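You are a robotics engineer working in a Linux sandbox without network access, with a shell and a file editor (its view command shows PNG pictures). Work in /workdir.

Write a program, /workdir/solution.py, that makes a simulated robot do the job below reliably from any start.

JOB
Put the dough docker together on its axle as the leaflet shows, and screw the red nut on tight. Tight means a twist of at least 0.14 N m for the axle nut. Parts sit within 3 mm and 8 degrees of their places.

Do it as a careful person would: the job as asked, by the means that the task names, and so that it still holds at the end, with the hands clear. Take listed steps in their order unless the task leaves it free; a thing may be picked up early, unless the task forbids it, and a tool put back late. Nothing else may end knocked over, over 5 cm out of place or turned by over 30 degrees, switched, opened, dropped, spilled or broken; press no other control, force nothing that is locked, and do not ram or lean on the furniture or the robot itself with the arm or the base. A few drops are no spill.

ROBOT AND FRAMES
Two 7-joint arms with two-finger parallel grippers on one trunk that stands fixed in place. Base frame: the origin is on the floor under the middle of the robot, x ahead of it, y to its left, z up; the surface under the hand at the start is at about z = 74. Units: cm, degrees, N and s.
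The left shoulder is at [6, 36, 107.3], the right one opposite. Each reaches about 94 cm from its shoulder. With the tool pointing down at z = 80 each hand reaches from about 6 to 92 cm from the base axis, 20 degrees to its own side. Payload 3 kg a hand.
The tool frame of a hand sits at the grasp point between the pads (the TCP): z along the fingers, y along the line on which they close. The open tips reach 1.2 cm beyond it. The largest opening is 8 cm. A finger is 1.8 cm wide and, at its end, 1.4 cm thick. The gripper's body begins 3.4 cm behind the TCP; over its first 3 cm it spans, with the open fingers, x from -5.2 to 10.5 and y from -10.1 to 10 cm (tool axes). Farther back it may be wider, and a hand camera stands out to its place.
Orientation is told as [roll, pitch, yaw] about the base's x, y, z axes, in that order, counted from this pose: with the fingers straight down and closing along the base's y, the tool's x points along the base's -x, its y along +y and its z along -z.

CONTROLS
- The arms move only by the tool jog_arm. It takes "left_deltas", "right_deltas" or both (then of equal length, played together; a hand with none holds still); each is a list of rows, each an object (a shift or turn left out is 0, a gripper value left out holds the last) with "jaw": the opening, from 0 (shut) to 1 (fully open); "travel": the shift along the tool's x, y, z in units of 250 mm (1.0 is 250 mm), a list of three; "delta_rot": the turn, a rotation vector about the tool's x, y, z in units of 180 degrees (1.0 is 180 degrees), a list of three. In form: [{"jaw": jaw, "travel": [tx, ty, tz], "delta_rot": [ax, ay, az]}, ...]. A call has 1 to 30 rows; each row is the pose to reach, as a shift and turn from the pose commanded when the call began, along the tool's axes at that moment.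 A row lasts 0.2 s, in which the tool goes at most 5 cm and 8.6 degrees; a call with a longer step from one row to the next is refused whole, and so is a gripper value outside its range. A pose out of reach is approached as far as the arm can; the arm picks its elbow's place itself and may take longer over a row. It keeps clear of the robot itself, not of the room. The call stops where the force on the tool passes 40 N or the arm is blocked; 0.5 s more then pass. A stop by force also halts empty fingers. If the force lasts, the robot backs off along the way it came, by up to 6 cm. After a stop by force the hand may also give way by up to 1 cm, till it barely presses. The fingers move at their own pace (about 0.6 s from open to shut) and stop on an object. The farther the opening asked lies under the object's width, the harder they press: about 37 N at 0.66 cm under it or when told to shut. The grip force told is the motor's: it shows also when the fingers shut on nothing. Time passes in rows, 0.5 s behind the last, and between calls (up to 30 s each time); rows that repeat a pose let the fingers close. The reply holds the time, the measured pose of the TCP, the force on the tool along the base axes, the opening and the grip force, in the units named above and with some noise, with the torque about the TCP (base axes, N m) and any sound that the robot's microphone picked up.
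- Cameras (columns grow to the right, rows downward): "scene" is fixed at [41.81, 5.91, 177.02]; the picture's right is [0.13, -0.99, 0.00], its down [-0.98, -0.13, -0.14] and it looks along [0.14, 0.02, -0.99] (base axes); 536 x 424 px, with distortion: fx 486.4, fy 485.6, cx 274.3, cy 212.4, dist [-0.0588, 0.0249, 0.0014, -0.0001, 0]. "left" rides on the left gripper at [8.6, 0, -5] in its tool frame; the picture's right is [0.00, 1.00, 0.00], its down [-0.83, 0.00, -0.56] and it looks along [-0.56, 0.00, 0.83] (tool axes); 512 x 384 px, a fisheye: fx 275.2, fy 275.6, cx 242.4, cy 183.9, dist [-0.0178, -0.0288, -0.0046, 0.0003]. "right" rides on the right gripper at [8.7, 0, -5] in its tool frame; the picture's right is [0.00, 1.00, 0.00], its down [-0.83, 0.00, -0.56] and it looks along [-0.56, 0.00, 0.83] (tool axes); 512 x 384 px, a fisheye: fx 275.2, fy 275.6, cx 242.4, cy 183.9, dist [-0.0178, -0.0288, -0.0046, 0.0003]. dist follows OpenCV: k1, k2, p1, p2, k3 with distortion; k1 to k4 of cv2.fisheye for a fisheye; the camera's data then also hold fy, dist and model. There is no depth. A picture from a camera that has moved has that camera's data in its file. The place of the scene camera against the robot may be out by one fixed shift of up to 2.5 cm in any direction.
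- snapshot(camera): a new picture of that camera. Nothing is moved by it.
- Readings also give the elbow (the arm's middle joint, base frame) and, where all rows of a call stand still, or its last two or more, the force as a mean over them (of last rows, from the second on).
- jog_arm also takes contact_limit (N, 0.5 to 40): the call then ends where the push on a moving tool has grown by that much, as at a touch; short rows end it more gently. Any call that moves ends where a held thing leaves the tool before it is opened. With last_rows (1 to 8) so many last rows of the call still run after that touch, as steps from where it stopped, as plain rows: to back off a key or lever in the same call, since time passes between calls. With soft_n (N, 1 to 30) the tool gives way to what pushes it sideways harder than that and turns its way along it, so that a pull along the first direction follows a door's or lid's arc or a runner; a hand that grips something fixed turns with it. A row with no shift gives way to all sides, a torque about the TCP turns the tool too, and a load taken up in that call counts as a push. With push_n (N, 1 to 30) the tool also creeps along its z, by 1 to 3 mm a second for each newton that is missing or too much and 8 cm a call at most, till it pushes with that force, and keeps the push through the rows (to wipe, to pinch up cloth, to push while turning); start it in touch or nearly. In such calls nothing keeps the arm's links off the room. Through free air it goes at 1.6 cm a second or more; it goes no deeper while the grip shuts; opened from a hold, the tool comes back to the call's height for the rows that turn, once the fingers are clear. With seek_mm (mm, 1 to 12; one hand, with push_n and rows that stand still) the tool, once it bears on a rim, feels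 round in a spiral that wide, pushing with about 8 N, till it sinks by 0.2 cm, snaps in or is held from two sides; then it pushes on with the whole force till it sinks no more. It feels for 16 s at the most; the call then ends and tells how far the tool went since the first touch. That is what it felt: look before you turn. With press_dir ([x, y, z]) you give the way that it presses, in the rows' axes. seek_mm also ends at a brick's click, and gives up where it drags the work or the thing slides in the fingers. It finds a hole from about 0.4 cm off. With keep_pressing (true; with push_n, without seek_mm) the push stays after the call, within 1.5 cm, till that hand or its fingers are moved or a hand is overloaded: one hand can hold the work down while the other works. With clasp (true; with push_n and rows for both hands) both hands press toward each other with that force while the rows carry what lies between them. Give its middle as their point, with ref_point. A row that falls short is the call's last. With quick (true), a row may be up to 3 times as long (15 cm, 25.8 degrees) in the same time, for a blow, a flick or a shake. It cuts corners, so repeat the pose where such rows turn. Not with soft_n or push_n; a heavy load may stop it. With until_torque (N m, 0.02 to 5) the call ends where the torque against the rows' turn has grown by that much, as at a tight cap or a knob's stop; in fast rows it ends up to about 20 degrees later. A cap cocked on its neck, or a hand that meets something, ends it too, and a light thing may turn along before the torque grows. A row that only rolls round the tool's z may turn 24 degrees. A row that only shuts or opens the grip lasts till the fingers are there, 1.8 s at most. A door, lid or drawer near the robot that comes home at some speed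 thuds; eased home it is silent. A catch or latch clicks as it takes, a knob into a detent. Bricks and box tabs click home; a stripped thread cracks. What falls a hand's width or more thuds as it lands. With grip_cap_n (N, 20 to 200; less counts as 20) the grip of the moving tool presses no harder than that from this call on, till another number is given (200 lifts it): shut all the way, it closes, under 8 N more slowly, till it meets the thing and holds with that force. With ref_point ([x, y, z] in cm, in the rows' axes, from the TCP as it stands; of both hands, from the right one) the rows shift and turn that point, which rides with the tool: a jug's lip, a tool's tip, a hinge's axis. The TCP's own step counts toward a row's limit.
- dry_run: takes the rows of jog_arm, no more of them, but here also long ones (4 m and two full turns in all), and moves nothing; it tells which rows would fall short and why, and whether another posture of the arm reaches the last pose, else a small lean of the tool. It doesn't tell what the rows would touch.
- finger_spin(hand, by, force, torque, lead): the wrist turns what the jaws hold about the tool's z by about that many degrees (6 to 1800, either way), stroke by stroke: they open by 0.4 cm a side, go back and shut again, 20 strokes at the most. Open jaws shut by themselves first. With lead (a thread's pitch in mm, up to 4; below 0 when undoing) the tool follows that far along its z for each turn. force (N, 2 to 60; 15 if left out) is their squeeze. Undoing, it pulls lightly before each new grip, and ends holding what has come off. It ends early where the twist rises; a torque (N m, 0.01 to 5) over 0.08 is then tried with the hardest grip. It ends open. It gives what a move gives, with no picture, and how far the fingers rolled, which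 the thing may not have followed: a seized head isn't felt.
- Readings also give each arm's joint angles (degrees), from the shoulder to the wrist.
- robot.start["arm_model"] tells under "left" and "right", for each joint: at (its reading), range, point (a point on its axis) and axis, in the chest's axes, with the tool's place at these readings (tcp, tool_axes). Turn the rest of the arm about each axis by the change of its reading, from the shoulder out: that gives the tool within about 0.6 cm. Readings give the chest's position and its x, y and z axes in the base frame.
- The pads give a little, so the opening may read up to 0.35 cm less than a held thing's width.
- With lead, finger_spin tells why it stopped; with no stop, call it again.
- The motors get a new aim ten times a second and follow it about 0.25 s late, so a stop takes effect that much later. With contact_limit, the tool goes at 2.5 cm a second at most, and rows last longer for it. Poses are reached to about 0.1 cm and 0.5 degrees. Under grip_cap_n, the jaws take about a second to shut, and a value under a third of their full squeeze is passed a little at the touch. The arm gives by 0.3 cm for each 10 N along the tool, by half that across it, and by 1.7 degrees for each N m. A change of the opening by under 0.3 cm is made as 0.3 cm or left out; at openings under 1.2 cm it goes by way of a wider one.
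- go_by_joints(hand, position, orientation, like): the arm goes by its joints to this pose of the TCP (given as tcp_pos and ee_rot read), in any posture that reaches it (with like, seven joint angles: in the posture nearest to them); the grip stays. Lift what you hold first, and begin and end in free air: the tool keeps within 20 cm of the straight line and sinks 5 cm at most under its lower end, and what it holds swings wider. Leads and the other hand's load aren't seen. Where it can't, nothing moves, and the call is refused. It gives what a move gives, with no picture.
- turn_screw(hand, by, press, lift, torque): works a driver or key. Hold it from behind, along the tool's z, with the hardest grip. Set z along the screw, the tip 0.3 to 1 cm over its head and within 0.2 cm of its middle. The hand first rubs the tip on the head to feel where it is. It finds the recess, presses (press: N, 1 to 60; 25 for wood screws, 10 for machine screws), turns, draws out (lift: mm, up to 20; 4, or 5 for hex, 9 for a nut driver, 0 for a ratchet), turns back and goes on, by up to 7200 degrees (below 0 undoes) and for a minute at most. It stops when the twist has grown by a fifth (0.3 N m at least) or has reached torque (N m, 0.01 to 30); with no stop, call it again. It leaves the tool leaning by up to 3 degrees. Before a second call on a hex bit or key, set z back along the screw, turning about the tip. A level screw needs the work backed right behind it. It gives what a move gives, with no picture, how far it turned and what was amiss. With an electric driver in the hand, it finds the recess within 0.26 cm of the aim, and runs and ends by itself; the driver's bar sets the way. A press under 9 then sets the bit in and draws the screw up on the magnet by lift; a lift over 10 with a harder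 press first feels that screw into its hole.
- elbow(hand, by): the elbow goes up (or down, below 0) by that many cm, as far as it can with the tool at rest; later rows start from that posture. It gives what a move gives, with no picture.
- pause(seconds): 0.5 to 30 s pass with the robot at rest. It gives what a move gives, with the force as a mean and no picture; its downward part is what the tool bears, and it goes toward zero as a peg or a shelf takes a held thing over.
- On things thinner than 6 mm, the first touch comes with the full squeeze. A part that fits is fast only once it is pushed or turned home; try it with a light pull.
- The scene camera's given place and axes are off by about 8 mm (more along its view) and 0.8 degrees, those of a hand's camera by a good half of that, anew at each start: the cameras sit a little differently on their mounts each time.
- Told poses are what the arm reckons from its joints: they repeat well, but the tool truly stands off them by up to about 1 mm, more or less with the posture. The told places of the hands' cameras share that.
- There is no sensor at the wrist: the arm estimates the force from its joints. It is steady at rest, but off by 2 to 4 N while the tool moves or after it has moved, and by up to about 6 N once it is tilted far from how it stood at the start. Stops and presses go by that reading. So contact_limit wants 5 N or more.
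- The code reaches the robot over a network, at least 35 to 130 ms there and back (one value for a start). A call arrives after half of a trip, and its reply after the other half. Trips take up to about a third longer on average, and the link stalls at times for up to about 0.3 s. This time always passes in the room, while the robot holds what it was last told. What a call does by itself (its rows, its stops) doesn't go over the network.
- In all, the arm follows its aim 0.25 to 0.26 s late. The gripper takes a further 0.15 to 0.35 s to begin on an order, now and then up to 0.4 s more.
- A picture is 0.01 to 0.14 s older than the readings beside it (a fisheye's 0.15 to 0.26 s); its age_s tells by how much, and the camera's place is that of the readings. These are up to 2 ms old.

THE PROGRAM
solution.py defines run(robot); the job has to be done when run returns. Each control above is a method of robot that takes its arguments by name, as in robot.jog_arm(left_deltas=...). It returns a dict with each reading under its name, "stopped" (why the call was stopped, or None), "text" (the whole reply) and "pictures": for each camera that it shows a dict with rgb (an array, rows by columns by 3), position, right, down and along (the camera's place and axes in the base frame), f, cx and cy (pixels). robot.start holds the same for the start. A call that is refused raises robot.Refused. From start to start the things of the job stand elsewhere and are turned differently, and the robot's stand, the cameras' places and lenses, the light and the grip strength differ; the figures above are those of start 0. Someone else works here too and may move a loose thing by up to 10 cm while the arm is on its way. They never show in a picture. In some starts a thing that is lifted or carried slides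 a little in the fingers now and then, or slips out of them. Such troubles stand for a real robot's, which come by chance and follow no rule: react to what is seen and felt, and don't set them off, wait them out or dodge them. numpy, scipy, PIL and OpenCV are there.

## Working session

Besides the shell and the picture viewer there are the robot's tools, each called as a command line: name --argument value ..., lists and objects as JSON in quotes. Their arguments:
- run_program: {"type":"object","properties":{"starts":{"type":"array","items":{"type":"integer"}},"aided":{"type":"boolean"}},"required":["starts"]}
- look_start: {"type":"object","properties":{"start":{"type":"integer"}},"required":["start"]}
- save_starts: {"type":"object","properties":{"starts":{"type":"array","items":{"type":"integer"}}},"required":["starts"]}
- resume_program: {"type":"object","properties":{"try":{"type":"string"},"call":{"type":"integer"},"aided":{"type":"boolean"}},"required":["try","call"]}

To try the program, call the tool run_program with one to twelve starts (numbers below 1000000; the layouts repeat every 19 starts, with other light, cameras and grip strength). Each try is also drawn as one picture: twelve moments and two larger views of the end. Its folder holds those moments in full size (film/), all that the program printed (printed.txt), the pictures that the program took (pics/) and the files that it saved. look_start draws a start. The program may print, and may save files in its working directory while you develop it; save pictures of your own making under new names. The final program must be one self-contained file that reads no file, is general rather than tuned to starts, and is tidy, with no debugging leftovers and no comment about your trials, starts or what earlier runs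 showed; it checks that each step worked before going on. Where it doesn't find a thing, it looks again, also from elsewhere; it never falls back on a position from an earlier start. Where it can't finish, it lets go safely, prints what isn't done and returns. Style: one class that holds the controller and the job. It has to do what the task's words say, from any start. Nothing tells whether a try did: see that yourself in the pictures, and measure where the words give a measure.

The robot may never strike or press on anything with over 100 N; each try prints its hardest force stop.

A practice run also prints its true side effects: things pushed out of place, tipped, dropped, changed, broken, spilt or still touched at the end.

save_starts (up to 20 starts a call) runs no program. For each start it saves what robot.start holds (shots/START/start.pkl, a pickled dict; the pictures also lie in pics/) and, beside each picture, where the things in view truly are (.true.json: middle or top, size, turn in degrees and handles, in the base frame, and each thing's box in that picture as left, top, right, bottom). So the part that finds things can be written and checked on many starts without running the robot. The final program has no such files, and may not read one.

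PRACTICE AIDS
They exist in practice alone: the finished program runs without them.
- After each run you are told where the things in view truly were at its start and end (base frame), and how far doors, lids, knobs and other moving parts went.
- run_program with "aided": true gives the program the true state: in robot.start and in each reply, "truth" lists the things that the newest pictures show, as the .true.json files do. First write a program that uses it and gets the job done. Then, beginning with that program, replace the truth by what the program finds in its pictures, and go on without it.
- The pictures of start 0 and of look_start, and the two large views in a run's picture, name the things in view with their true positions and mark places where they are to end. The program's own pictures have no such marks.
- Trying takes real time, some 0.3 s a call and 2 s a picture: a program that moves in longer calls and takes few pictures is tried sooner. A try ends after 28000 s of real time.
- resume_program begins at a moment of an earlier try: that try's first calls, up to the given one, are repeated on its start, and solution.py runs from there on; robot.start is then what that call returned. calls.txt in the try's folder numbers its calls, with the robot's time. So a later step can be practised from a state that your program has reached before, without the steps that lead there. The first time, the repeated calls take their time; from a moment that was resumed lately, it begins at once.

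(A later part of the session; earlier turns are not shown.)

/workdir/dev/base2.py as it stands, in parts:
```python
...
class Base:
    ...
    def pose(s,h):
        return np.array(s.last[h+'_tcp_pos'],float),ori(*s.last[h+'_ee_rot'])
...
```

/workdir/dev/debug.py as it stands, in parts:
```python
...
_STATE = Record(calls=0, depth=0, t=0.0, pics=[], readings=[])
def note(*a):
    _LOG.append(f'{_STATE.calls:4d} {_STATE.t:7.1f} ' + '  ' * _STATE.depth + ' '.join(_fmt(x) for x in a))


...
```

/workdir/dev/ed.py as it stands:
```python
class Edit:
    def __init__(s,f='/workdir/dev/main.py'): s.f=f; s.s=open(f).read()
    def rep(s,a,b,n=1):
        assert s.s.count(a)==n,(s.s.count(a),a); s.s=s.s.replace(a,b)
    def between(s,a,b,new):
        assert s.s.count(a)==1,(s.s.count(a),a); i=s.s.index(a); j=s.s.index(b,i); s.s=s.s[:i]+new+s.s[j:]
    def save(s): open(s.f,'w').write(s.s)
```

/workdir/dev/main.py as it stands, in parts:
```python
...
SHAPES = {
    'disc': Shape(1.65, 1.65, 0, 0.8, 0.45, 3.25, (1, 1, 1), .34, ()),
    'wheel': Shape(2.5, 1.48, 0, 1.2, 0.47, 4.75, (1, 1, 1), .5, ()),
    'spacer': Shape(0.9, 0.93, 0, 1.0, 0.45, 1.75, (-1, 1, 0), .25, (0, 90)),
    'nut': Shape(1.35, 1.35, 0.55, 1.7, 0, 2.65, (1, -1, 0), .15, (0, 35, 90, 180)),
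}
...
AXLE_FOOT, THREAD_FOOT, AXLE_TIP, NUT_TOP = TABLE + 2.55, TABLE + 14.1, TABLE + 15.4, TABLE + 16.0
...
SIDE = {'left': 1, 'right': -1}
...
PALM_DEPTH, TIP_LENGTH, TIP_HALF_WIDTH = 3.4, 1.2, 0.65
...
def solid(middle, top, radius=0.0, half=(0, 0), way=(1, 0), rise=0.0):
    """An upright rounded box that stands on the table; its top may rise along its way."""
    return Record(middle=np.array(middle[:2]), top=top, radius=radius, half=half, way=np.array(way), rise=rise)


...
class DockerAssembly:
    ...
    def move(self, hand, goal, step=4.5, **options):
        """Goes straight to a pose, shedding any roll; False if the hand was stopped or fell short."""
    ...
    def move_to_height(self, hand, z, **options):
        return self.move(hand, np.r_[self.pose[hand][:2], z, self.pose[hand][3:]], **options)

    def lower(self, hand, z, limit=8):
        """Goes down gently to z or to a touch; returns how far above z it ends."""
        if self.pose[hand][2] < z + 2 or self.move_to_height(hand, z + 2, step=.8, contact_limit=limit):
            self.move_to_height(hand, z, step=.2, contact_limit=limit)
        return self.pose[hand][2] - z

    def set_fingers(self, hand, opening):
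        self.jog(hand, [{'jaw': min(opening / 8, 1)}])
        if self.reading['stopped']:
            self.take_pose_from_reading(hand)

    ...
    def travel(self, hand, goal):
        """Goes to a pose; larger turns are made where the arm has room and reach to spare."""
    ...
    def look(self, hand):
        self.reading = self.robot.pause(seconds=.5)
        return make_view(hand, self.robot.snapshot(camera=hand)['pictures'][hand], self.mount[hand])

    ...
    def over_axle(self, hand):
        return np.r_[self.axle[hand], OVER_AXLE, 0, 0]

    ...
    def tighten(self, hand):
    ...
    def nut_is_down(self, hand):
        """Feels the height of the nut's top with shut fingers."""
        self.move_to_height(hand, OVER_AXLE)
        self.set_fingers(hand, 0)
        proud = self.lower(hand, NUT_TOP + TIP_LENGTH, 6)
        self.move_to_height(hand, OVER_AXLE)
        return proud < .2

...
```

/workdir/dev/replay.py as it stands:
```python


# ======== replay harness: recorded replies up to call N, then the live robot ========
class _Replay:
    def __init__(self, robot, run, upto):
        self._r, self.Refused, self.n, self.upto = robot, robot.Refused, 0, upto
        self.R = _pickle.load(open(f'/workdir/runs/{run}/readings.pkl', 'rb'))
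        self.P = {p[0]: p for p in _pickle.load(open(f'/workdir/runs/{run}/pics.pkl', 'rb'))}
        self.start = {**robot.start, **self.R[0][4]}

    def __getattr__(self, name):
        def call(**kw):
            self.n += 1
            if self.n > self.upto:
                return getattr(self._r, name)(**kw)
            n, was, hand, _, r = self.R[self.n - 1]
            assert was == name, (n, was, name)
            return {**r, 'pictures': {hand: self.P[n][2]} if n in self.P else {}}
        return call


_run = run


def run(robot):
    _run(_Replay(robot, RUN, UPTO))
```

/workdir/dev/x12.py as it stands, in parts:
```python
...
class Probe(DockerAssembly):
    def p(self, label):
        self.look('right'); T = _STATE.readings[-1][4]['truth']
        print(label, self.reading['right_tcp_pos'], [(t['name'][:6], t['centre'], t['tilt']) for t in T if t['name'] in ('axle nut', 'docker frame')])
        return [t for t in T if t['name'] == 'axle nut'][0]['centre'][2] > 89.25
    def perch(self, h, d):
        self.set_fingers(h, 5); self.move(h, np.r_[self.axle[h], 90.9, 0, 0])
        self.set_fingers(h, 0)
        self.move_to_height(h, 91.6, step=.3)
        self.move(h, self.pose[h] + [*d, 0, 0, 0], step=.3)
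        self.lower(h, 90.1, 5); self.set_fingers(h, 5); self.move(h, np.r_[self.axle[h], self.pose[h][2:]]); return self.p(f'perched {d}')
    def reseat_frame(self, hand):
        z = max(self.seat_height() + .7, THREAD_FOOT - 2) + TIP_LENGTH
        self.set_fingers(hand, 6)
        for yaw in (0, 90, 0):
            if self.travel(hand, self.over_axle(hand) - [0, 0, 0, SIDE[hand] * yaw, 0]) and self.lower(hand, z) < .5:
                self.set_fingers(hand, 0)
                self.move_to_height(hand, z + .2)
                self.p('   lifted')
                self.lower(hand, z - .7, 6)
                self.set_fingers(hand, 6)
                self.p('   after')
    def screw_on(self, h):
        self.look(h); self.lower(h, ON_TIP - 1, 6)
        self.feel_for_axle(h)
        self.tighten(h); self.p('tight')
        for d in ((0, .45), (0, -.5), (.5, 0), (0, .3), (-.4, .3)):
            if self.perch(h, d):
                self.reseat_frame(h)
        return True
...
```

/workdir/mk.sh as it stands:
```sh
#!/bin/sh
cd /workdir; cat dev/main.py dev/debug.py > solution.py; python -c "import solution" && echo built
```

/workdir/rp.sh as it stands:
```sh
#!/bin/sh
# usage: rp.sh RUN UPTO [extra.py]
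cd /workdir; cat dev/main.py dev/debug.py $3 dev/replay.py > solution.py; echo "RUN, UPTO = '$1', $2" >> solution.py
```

```bash
cd /workdir && python - <<'EOF'
s = open('dev/x12.py').read()
a = s.index("        for yaw in (0, 90, 0):"); b = s.index("    def screw_on")
s = s[:a] + '''        for yaw, draw in ((0, .4), (90, 0), (0, 0)):
            if self.travel(hand, self.over_axle(hand) - [0, 0, 0, SIDE[hand] * yaw, 0]) and self.lower(hand, z) < .5:
                self.set_fingers(hand, 0)
                self.move(hand, self.pose[hand] + draw * np.array([0, -1, .5, 0, 0]), step=.2)
                self.p('   lifted')
                self.lower(hand, z - .5, 6)
                self.set_fingers(hand, 6)
                self.p('   after')
''' + s[b:]
s = s.replace("for d in ((0, .45), (0, -.5), (.5, 0), (0, .3), (-.4, .3)):\n            if self.perch(h, d):\n                self.reseat_frame(h)", "for d in ((0, .45), (0, -.5), (0, .3), (-.4, .3), (.5, 0)):\n            self.perch(h, d)\n            self.reseat_frame(h)")
s = s.replace("print(label, self.reading['right_tcp_pos'], [(t['name'][:6], t['centre'], t['tilt']) for t in T if t['name'] in ('axle nut', 'docker frame')])", "note('PP', label, self.reading['right_tcp_pos'], [(t['name'][:6], t['centre'], t['tilt']) for t in T if t['name'] in ('axle nut', 'docker frame')])")
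open('dev/x12.py', 'w').write(s)
EOF
./rp.sh 043_start319 806 dev/x12.py; python -c "import solution" && echo ok
```

```text
ok
```

resume_program --try "runs/043_start319" --call 806 --aided true

```text
start 319: the program ran to its end; ended at 1641 s after 317 calls; force stops 0; side effects: none; picture: runs/049_start319/film.png
truly, at the start (base frame, cm): end disc middle [74.3, -3.0, 74.4], turned -42.0 degrees; pin wheel middle [70.1, 13.1, 74.6], turned 126.0 degrees; wheel spacer middle [56.7, 21.5, 74.5], turned 39.0 degrees; pin wheel middle [65.4, 44.4, 74.6], turned 5.0 degrees; wheel spacer middle [45.5, -11.7, 74.5], turned 96.0 degrees; pin wheel middle [36.7, 20.0, 74.6], turned 173.0 degrees; wheel spacer middle [53.6, 2.4, 74.5], turned 89.0 degrees; pin wheel middle [58.4, 32.4, 74.6], turned -96.0 degrees; wheel spacer middle [71.5, 6.0, 74.5], turned 35.0 degrees; pin wheel middle [71.1, 25.3, 74.6], turned -102.0 degrees; end disc middle [51.4, 19.6, 74.4], turned -15.0 degrees; axle nut middle [45.5, -4.9, 74.9], turned 166.0 degrees; docker frame middle [63.3, 3.7, 82.8], turned -90.0 degrees; crank nut middle [70.3, -26.0, 74.9], turned -90.0 degrees; crank washer middle [62.3, -26.5, 74.2], turned -90.0 degrees; stone casing middle [63.8, -33.5, 76.6], turned -90.0 degrees
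truly, at the end (base frame, cm): end disc middle [63.3, 9.6, 88.2], turned -72.0 degrees; pin wheel middle [63.3, 10.1, 78.5], turned 173.0 degrees; pin wheel middle [63.3, 9.9, 82.8], turned -135.0 degrees; pin wheel middle [63.3, 9.7, 87.2], turned -134.0 degrees; wheel spacer middle [63.3, 9.7, 86.1], turned 170.0 degrees; pin wheel middle [63.3, 9.9, 80.7], turned -78.0 degrees; pin wheel middle [63.3, 9.8, 85.0], turned -102.0 degrees; end disc middle [63.3, 10.1, 77.5], turned 4.0 degrees; axle nut middle [63.3, 9.6, 89.7], turned 74.0 degrees; stone casing middle [63.8, -33.5, 76.6], turned -90.0 degrees; bed stone middle [55.3, -33.5, 74.8], turned -90.0 degrees; stone spring middle [55.3, -26.5, 74.8], turned -90.0 degrees; cork pad middle [55.3, -41.5, 74.4], turned -90.0 degrees; runner stone middle [63.3, -42.2, 75.0], turned -90.0 degrees; crank washer middle [62.3, -26.5, 74.2], turned -90.0 degrees; crank nut middle [70.3, -26.0, 74.9], turned -90.0 degrees
```

```bash
cd /workdir && grep PP runs/049_start319/log.txt | cut -c1-170
```

```text
 821  1302.0   PP tight [63.44 11.04 90.15] [[axle n [63.30 11.00 89.10] 0] [docker [63.30 3.70 82.80] 0]]
 831  1312.0   PP perched (0, 0.45) [63.31 10.94 91.28] [[axle n [63.30 11.30 89.50] 1] [docker [63.30 4.10 82.90] 1]]
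 839  1321.5   PP    lifted [63.25 10.53 90.18] [[axle n [63.20 10.50 89.60] 2] [docker [63.30 3.40 83.00] 2]]
 843  1325.5   PP    after [63.30 10.52 90.06] [[axle n [63.30 11.00 89.10] 0] [docker [63.30 3.60 82.80] 0]]
 856  1341.1   PP    lifted [63.35 10.82 89.97] [[axle n [63.30 11.00 89.20] 0] [docker [63.30 3.60 82.80] 0]]
 860  1344.8   PP    after [63.34 10.83 89.97] [[axle n [63.30 11.00 89.10] 0] [docker [63.30 3.60 82.80] 0]]
 873  1360.5   PP    lifted [63.17 10.98 90.02] [[axle n [63.30 11.00 89.10] 0] [docker [63.30 3.60 82.80] 0]]
 877  1364.2   PP    after [63.22 10.97 90.02] [[axle n [63.30 11.00 89.10] 0] [docker [63.30 3.60 82.80] 0]]
 887  1373.7   PP perched (0, -0.5) [63.33 10.91 91.27] [[axle n [63.30 10.00 89.60] 2] [docker [63.30 2.90 83.00] 2]]
 895  1382.9   PP    lifted [63.31 10.55 90.16] [[axle n [63.30 10.60 89.50] 1] [docker [63.30 3.10 83.30] 1]]
 899  1386.8   PP    after [63.35 10.57 90.02] [[axle n [63.30 9.70 89.60] 2] [docker [63.30 2.60 83.00] 2]]
 912  1403.6   PP    lifted [63.31 10.91 90.01] [[axle n [63.30 9.70 89.70] 2] [docker [63.30 2.60 83.00] 2]]
 916  1407.5   PP    after [63.30 11.01 89.99] [[axle n [63.30 9.70 89.60] 2] [docker [63.30 2.60 83.00] 2]]
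 929  1424.9   PP    lifted [63.24 10.99 90.04] [[axle n [63.20 11.00 89.30] 3] [docker [63.20 3.30 83.40] 3]]
 933  1428.7   PP    after [63.31 11.07 90.02] [[axle n [63.30 9.70 89.60] 2] [docker [63.30 2.60 83.00] 2]]
 943  1439.2   PP perched (0, 0.3) [63.23 10.88 90.36] [[axle n [63.30 10.00 89.60] 2] [docker [63.30 2.90 83.00] 2]]
 951  1448.8   PP    lifted [63.24 10.48 90.14] [[axle n [63.30 10.50 89.50] 1] [docker [63.30 3.00 83.30] 1]]
 955  1452.6   PP    after [63.22 10.46 90.03] [[axle n [63.30 9.70 89.60] 2] [docker [63.30 2.60 83.00] 2]]
 968  1468.4   PP    lifted [63.30 10.89 90.01] [[axle n [63.30 9.70 89.60] 2] [docker [63.30 2.60 83.00] 2]]
 972  1472.4   PP    after [63.27 10.97 89.98] [[axle n [63.30 9.70 89.60] 2] [docker [63.30 2.60 83.00] 2]]
 985  1489.5   PP    lifted [63.29 10.95 89.96] [[axle n [63.30 10.90 89.30] 3] [docker [63.30 3.30 83.30] 3]]
 989  1493.2   PP    after [63.29 10.92 89.94] [[axle n [63.30 9.70 89.60] 2] [docker [63.30 2.60 83.00] 2]]
 999  1502.8   PP perched (-0.4, 0.3) [63.22 10.92 91.52] [[axle n [63.30 10.10 89.60] 2] [docker [63.30 3.00 83.00] 2]]
1007  1511.6   PP    lifted [63.23 10.55 90.19] [[axle n [63.30 10.50 89.60] 1] [docker [63.30 3.10 83.30] 1]]
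1011  1515.5   PP    after [63.21 10.53 90.03] [[axle n [63.30 9.70 89.60] 2] [docker [63.30 2.60 83.00] 2]]
1024  1531.1   PP    lifted [63.29 10.86 89.98] [[axle n [63.30 9.70 89.60] 2] [docker [63.30 2.60 83.00] 2]]
1028  1535.2   PP    after [63.28 10.98 89.95] [[axle n [63.30 9.70 89.60] 2] [docker [63.30 2.60 83.00] 2]]
1041  1550.9   PP    lifted [63.19 10.93 90.06] [[axle n [63.30 10.90 89.30] 3] [docker [63.30 3.30 83.30] 3]]
1045  1554.8   PP    after [63.23 11.02 90.04] [[axle n [63.30 9.70 89.60] 2] [docker [63.30 2.60 83.00] 2]]
1055  1564.6   PP perched (0.5, 0) [63.43 10.91 91.56] [[axle n [63.30 9.80 89.60] 2] [docker [63.30 2.70 83.00] 2]]
1063  1573.7   PP    lifted [63.37 10.56 90.16] [[axle n [63.30 10.60 89.50] 2] [docker [63.30 3.00 83.40] 2]]
1067  1577.5   PP    after [63.35 10.51 90.04] [[axle n [63.30 9.60 89.70] 2] [docker [63.30 2.50 83.00] 2]]
1080  1593.4   PP    lifted [63.30 10.95 90.07] [[axle n [63.30 9.60 89.70] 2] [docker [63.30 2.50 83.00] 2]]
1084  1597.3   PP    after [63.29 10.99 90.05] [[axle n [63.30 9.60 89.70] 2] [docker [63.30 2.50 83.00] 2]]
1097  1612.4   PP    lifted [63.24 10.96 90.02] [[axle n [63.30 11.00 89.30] 4] [docker [63.30 3.20 83.40] 4]]
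1101  1616.1   PP    after [63.26 11.03 90.00] [[axle n [63.30 9.60 89.70] 2] [docker [63.30 2.50 83.00] 2]]
```

View /workdir/runs/049_start319/film.png

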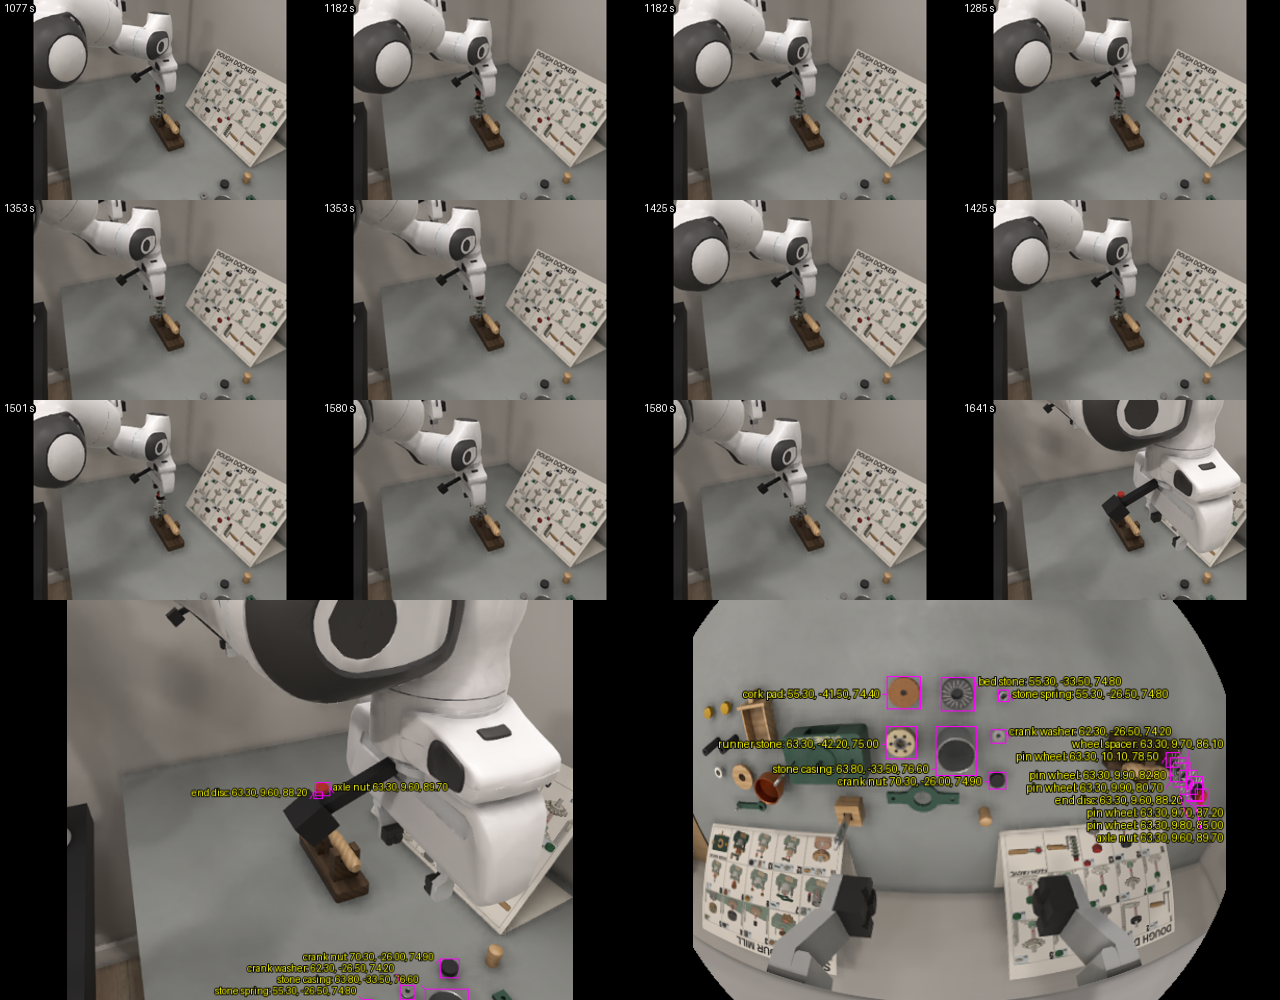

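```bash
cd /workdir && ls runs/049_start319 runs/049_start319/film
```

```text
runs/049_start319:
calls.txt
film
film.png
log.txt
pics
pics.pkl
printed.txt
readings.pkl
solution.py

runs/049_start319/film:
00_1077s.png
01_1182s.png
02_1182s.png
03_1285s.png
04_1353s.png
05_1353s.png
06_1425s.png
07_1425s.png
08_1501s.png
09_1580s.png
10_1580s.png
11_1641s.png
```

```bash
cd /workdir && diff dev/main_v6.py dev/main.py
```

```text
28c28
< AXLE_FOOT, THREAD_FOOT, AXLE_TIP = TABLE + 2.55, TABLE + 14.1, TABLE + 15.4
---
> AXLE_FOOT, THREAD_FOOT, AXLE_TIP, NUT_TOP = TABLE + 2.55, TABLE + 14.1, TABLE + 15.4, TABLE + 16.0
943,946c943,947
<     def spin(self, hand, by):
<         """Turns the nut; returns how far, and whether it was stopped by the twist."""
<         self.move(hand, np.r_[self.axle[hand], self.seat_height() + 2, self.pose[hand][3], 0])
<         self.reading = self.robot.finger_spin(hand=hand, by=by, force=15, torque=TIGHT_TORQUE, lead=THREAD_PITCH_MM)
---
>     def spin(self, hand):
>         """Turns the nut by up to two turns; True if the twist rose to the full torque almost at once."""
>         for _ in range(2):  # a push leaves the arm's aim off its reading, which only the first move shows
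>             self.move(hand, np.r_[self.axle[hand], self.seat_height() + 2, self.pose[hand][3], 0])
>         self.reading = self.robot.finger_spin(hand=hand, by=720, force=15, torque=TIGHT_TORQUE, lead=THREAD_PITCH_MM)
948c949
<         return self.reading['fingers rolled'], 'rose to the torque' in self.reading['text']
---
>         return 'rose to the torque' in self.reading['text'] and self.reading['fingers rolled'] < 60
950,956c951,952
<     def screw_on(self, hand):
<         """Sets the held nut on the axle and turns it till it is tight; False if that failed."""
<         self.lower(hand, ON_TIP - 1, 6)
<         if self.feel_for_axle(hand) < .25 and self.pose[hand][2] > ON_TIP - .35:
<             return False
<         self.set_fingers(hand, SHAPES['nut'].width + 1)
<         tight = False
---
>     def tighten(self, hand):
>         self.set_fingers(hand, 5)
958,959c954
<             turned, stopped = self.spin(hand, 720)
<             tight = stopped and turned < 60
---
>             tight = self.spin(hand)
962c957
<         self.set_fingers(hand, open_width('nut'))
---
>         self.set_fingers(hand, 5)
963a959,979
> 
>     def nut_is_down(self, hand):
>         """Feels the height of the nut's top with shut fingers."""
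>         self.move_to_height(hand, OVER_AXLE)
>         self.set_fingers(hand, 0)
>         proud = self.lower(hand, NUT_TOP + TIP_LENGTH, 6)
>         self.move_to_height(hand, OVER_AXLE)
>         return proud < .2
> 
>     def screw_on(self, hand):
>         """Sets the held nut on the axle and turns it till it is tight; False if it did not take the thread."""
>         self.lower(hand, ON_TIP - 1, 6)
>         if self.feel_for_axle(hand) < .25 and self.pose[hand][2] > ON_TIP - .35:
>             return False
>         for _ in range(3):
>             if not self.tighten(hand):
>                 return False
>             if self.nut_is_down(hand):
>                 return True
>             self.reseat_frame(hand)
>         raise RuntimeError('the nut is tight but stands too high')
```

```bash
cd /workdir && python - <<'EOF'
import sys; sys.path.insert(0,'dev')
from ed import Edit
e=Edit()
e.rep('''        for _ in range(3):
            if not self.tighten(hand):
                return False
            if self.nut_is_down(hand):
                return True
            self.reseat_frame(hand)
        raise RuntimeError('the nut is tight but stands too high')
''','''        tight = self.tighten(hand)
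        if tight and not self.nut_is_down(hand):
            self.reseat_frame(hand, draw=.4)
            if not (self.tighten(hand) and self.nut_is_down(hand)):
                raise RuntimeError('the nut is on but stands too high')
        return tight
''')
e.rep('''        proud = self.lower(hand, NUT_TOP + TIP_LENGTH, 6)
''','''        proud = self.lower(hand, NUT_TOP + TIP_LENGTH)
''')
e.rep('''    def reseat_frame(self, hand):
        """Pinches the bare axle upright from two sides and presses it down, in case the frame has left its seat."""
''','''    def reseat_frame(self, hand, draw=0.0):
        """Pinches the top of the axle from two sides and presses it down, in case the frame has left its seat.

        A raised frame leans on its handle. The pads set the bare axle upright; the nut has to be drawn that way.
        """
''')
e.rep('''        for yaw in (0, 90, 0):
            if self.travel(hand, self.over_axle(hand) - [0, 0, 0, SIDE[hand] * yaw, 0]) and self.lower(hand, z) < .5:
                self.set_fingers(hand, 0)
''','''        for yaw, shift in ((0, draw), (90, 0), (0, 0)):
            if self.travel(hand, self.over_axle(hand) - [0, 0, 0, SIDE[hand] * yaw, 0]) and self.lower(hand, z) < .5:
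                self.set_fingers(hand, 0)
                self.move(hand, self.pose[hand] + shift * np.r_[self.handle_way, .5, 0, 0], step=.2)
''')
e.rep('''        self.stack = None
''','''        self.stack = self.handle_way = None
''')
e.rep('''        self.stack = solid(axle, AXLE_FOOT, SHAPES['wheel'].radius)
''','''        self.stack, self.handle_way = solid(axle, AXLE_FOOT, SHAPES['wheel'].radius), way
''')
e.save()
EOF
cat > dev/x12.py <<'EOF'


# ======== staged perch at the end ========
class Probe(DockerAssembly):
    def p(self, label):
        self.look('right'); T = _STATE.readings[-1][4]['truth']
        note('PP', label, self.reading['right_tcp_pos'], [(t['name'][:6], t['centre'], t['tilt'], t.get('turn')) for t in T if t['name'] in ('axle nut', 'docker frame')])
    def perch(self, h, d):
        self.set_fingers(h, 5); self.move(h, np.r_[self.axle[h], 90.1, 0, 0])
        self.set_fingers(h, 0)
        self.move_to_height(h, 90.9, step=.3)
        self.move(h, self.pose[h] + [*d, 0, 0, 0], step=.3)
        self.lower(h, 90.1, 5); self.set_fingers(h, 5); self.move(h, np.r_[self.axle[h], self.pose[h][2:]]); self.p(f'perched {d}')
    def screw_on(self, h):
        r = super().screw_on(h); self.p('done')
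        for d in (None, None, (0, 0), (0, .45), (0, .2), (-.3, .2), (.3, .2)):
            if d:
                self.perch(h, d)
            self.p(f'down {self.nut_is_down(h)}')
            self.reseat_frame(h, draw=.4); self.p('reseated')
            self.p(f'tight {self.tighten(h)}')
            self.p(f'down {self.nut_is_down(h)}')
        return True
DockerAssembly = Probe
EOF
./rp.sh 043_start319 806 dev/x12.py; python -c "import solution" && echo ok
```

```text
ok
```

resume_program --try "runs/043_start319" --call 806 --aided true

```text
start 319: the program ran to its end; ended at 1934 s after 473 calls; force stops 0; side effects: none; picture: runs/050_start319/film.png
truly, at the start (base frame, cm): end disc middle [74.3, -3.0, 74.4], turned -42.0 degrees; pin wheel middle [70.1, 13.1, 74.6], turned 126.0 degrees; wheel spacer middle [56.7, 21.5, 74.5], turned 39.0 degrees; pin wheel middle [65.4, 44.4, 74.6], turned 5.0 degrees; wheel spacer middle [45.5, -11.7, 74.5], turned 96.0 degrees; pin wheel middle [36.7, 20.0, 74.6], turned 173.0 degrees; wheel spacer middle [53.6, 2.4, 74.5], turned 89.0 degrees; pin wheel middle [58.4, 32.4, 74.6], turned -96.0 degrees; wheel spacer middle [71.5, 6.0, 74.5], turned 35.0 degrees; pin wheel middle [71.1, 25.3, 74.6], turned -102.0 degrees; end disc middle [51.4, 19.6, 74.4], turned -15.0 degrees; axle nut middle [45.5, -4.9, 74.9], turned 166.0 degrees; docker frame middle [63.3, 3.7, 82.8], turned -90.0 degrees; crank nut middle [70.3, -26.0, 74.9], turned -90.0 degrees; crank washer middle [62.3, -26.5, 74.2], turned -90.0 degrees; stone casing middle [63.8, -33.5, 76.6], turned -90.0 degrees
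truly, at the end (base frame, cm): end disc middle [63.3, 11.0, 87.7], turned -74.0 degrees; pin wheel middle [63.3, 11.0, 78.0], turned 174.0 degrees; pin wheel middle [63.3, 11.0, 82.3], turned -135.0 degrees; pin wheel middle [63.3, 11.0, 86.7], turned -134.0 degrees; wheel spacer middle [63.3, 11.0, 85.6], turned 170.0 degrees; pin wheel middle [63.3, 11.0, 80.2], turned -78.0 degrees; wheel spacer middle [63.3, 11.0, 83.4], turned 94.0 degrees; pin wheel middle [63.3, 11.0, 84.5], turned -104.0 degrees; end disc middle [63.3, 11.0, 77.0], turned 5.0 degrees; axle nut middle [63.3, 11.0, 89.1], turned 70.0 degrees; stone casing middle [63.8, -33.5, 76.6], turned -90.0 degrees; bed stone middle [55.3, -33.5, 74.8], turned -90.0 degrees; stone spring middle [55.3, -26.5, 74.8], turned -90.0 degrees; cork pad middle [55.3, -41.5, 74.4], turned -90.0 degrees; runner stone middle [63.3, -42.2, 75.0], turned -90.0 degrees; crank washer middle [62.3, -26.5, 74.2], turned -90.0 degrees
```

```bash
cd /workdir && grep -E "PP|lower right 91.20" runs/050_start319/log.txt | cut -c1-170
```

```text
 823  1306.6       = lower right 91.20 -> 0.00
 826  1308.4   PP done [63.46 11.00 93.35] [[axle n [63.30 11.00 89.10] 0 None] [docker [63.30 3.60 82.80] 0 None]]
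 829  1312.8     = lower right 91.20 -> 0.00
 832  1314.6   PP down True [63.48 11.02 93.40] [[axle n [63.30 11.00 89.10] 0 None] [docker [63.30 3.60 82.80] 0 None]]
 870  1363.1   PP reseated [63.28 11.05 90.08] [[axle n [63.30 11.00 89.10] 0 None] [docker [63.30 3.70 82.80] 0 None]]
 876  1380.3   PP tight True [63.29 10.98 90.21] [[axle n [63.30 11.00 89.10] 0 None] [docker [63.30 3.60 82.80] 0 None]]
 880  1386.0     = lower right 91.20 -> 0.00
 883  1388.0   PP down True [63.29 10.94 93.38] [[axle n [63.30 11.00 89.10] 0 None] [docker [63.30 3.60 82.80] 0 None]]
 886  1392.1     = lower right 91.20 -> 0.00
 889  1393.9   PP down True [63.31 10.98 93.43] [[axle n [63.30 11.00 89.10] 0 None] [docker [63.30 3.60 82.80] 0 None]]
 927  1442.6   PP reseated [63.29 10.95 90.09] [[axle n [63.30 11.00 89.10] 0 None] [docker [63.30 3.60 82.80] 0 None]]
 933  1459.3   PP tight True [63.28 10.98 90.09] [[axle n [63.30 11.00 89.10] 0 None] [docker [63.30 3.60 82.80] 0 None]]
 937  1465.0     = lower right 91.20 -> 0.00
 940  1466.8   PP down True [63.30 10.98 93.42] [[axle n [63.30 11.00 89.10] 0 None] [docker [63.30 3.60 82.80] 0 None]]
 948  1475.9   PP perched (0, 0) [63.35 10.99 90.12] [[axle n [63.30 11.00 89.10] 0 None] [docker [63.30 3.70 82.80] 0 None]]
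 952  1481.4     = lower right 91.20 -> 0.00
 955  1483.3   PP down True [63.31 10.99 93.39] [[axle n [63.30 11.00 89.10] 0 None] [docker [63.30 3.70 82.80] 0 None]]
 990  1532.7   PP reseated [63.28 10.94 90.06] [[axle n [63.30 11.00 89.10] 0 None] [docker [63.30 3.60 82.80] 0 None]]
 996  1550.0   PP tight True [63.31 10.99 90.20] [[axle n [63.30 11.00 89.10] 0 None] [docker [63.30 3.60 82.80] 0 None]]
1000  1555.4     = lower right 91.20 -> 0.00
1003  1557.2   PP down True [63.33 10.97 93.40] [[axle n [63.30 11.00 89.10] 0 None] [docker [63.30 3.60 82.80] 0 None]]
1013  1568.1   PP perched (0, 0.45) [63.25 10.91 90.47] [[axle n [63.30 11.20 89.50] 1 None] [docker [63.30 4.00 82.90] 1 None]]
1017  1573.8     = lower right 91.20 -> 0.31
1020  1575.7   PP down False [63.26 10.92 93.10] [[axle n [63.30 11.20 89.50] 1 None] [docker [63.30 4.00 82.90] 1 None]]
1056  1623.0   PP reseated [63.29 10.96 90.05] [[axle n [63.30 11.00 89.10] 0 None] [docker [63.30 3.60 82.80] 0 None]]
1062  1640.5   PP tight True [63.30 11.00 90.18] [[axle n [63.30 11.00 89.10] 0 None] [docker [63.30 3.60 82.80] 0 None]]
1066  1646.0     = lower right 91.20 -> 0.00
1069  1647.8   PP down True [63.28 10.97 93.34] [[axle n [63.30 11.00 89.10] 0 None] [docker [63.30 3.60 82.80] 0 None]]
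1079  1658.6   PP perched (0, 0.2) [63.27 10.93 90.39] [[axle n [63.30 11.00 89.50] 1 None] [docker [63.30 3.80 82.90] 1 None]]
1083  1664.3     = lower right 91.20 -> 0.32
1086  1666.1   PP down False [63.23 10.93 93.10] [[axle n [63.30 11.00 89.50] 1 None] [docker [63.30 3.80 82.90] 1 None]]
1122  1716.3   PP reseated [63.30 11.00 90.08] [[axle n [63.30 11.00 89.10] 0 None] [docker [63.30 3.60 82.80] 0 None]]
1128  1734.1   PP tight True [63.09 11.09 90.19] [[axle n [63.30 11.00 89.10] 0 None] [docker [63.30 3.60 82.80] 0 None]]
1132  1740.0     = lower right 91.20 -> 0.00
1135  1741.8   PP down True [63.12 11.02 93.41] [[axle n [63.30 11.00 89.10] 0 None] [docker [63.30 3.60 82.80] 0 None]]
1145  1752.3   PP perched (-0.3, 0.2) [63.18 10.94 90.50] [[axle n [63.30 11.00 89.10] 0 None] [docker [63.30 3.70 82.80] 0 None]]
1149  1757.8     = lower right 91.20 -> 0.00
1152  1759.7   PP down True [63.17 10.93 93.47] [[axle n [63.30 11.00 89.10] 0 None] [docker [63.30 3.70 82.80] 0 None]]
1188  1806.5   PP reseated [63.21 11.06 90.05] [[axle n [63.30 11.00 89.10] 0 None] [docker [63.30 3.70 82.80] 0 None]]
1194  1822.4   PP tight True [63.36 10.97 90.15] [[axle n [63.30 11.00 89.10] 0 None] [docker [63.30 3.70 82.80] 0 None]]
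1198  1827.9     = lower right 91.20 -> 0.00
1201  1829.8   PP down True [63.32 10.98 93.34] [[axle n [63.30 11.00 89.10] 0 None] [docker [63.30 3.70 82.80] 0 None]]
1211  1840.2   PP perched (0.3, 0.2) [63.37 10.95 90.48] [[axle n [63.30 11.00 89.50] 1 None] [docker [63.30 3.80 82.90] 1 None]]
1215  1845.9     = lower right 91.20 -> 0.31
1218  1847.8   PP down False [63.36 10.97 93.06] [[axle n [63.30 11.00 89.50] 1 None] [docker [63.30 3.80 82.90] 1 None]]
1254  1895.9   PP reseated [63.24 11.01 90.00] [[axle n [63.30 11.00 89.10] 0 None] [docker [63.30 3.60 82.80] 0 None]]
1260  1914.2   PP tight True [63.20 11.07 90.12] [[axle n [63.30 11.00 89.10] 0 None] [docker [63.30 3.60 82.80] 0 None]]
1264  1919.7     = lower right 91.20 -> 0.00
1267  1921.4   PP down True [63.18 11.03 93.38] [[axle n [63.30 11.00 89.10] 0 None] [docker [63.30 3.60 82.80] 0 None]]
```

```bash
cd /workdir && cp dev/main.py dev/main_v7.py && awk 'length>120{print FILENAME": "FNR}' dev/main.py; python - <<'EOF'
import ast,re,collections
s=open('dev/main.py').read()
t=ast.parse(s)
names=collections.Counter(re.findall(r'[A-Za-z_][A-Za-z_0-9]*',s))
for n in ast.walk(t):
    if isinstance(n,(ast.FunctionDef,ast.ClassDef)) and names[n.name]<2: print('unused',n.name)
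    if isinstance(n,ast.Name) and isinstance(n.ctx,ast.Store) and names[n.id]<2: print('unused',n.id)
EOF
./mk.sh
```

```text
unused __init__
built
```

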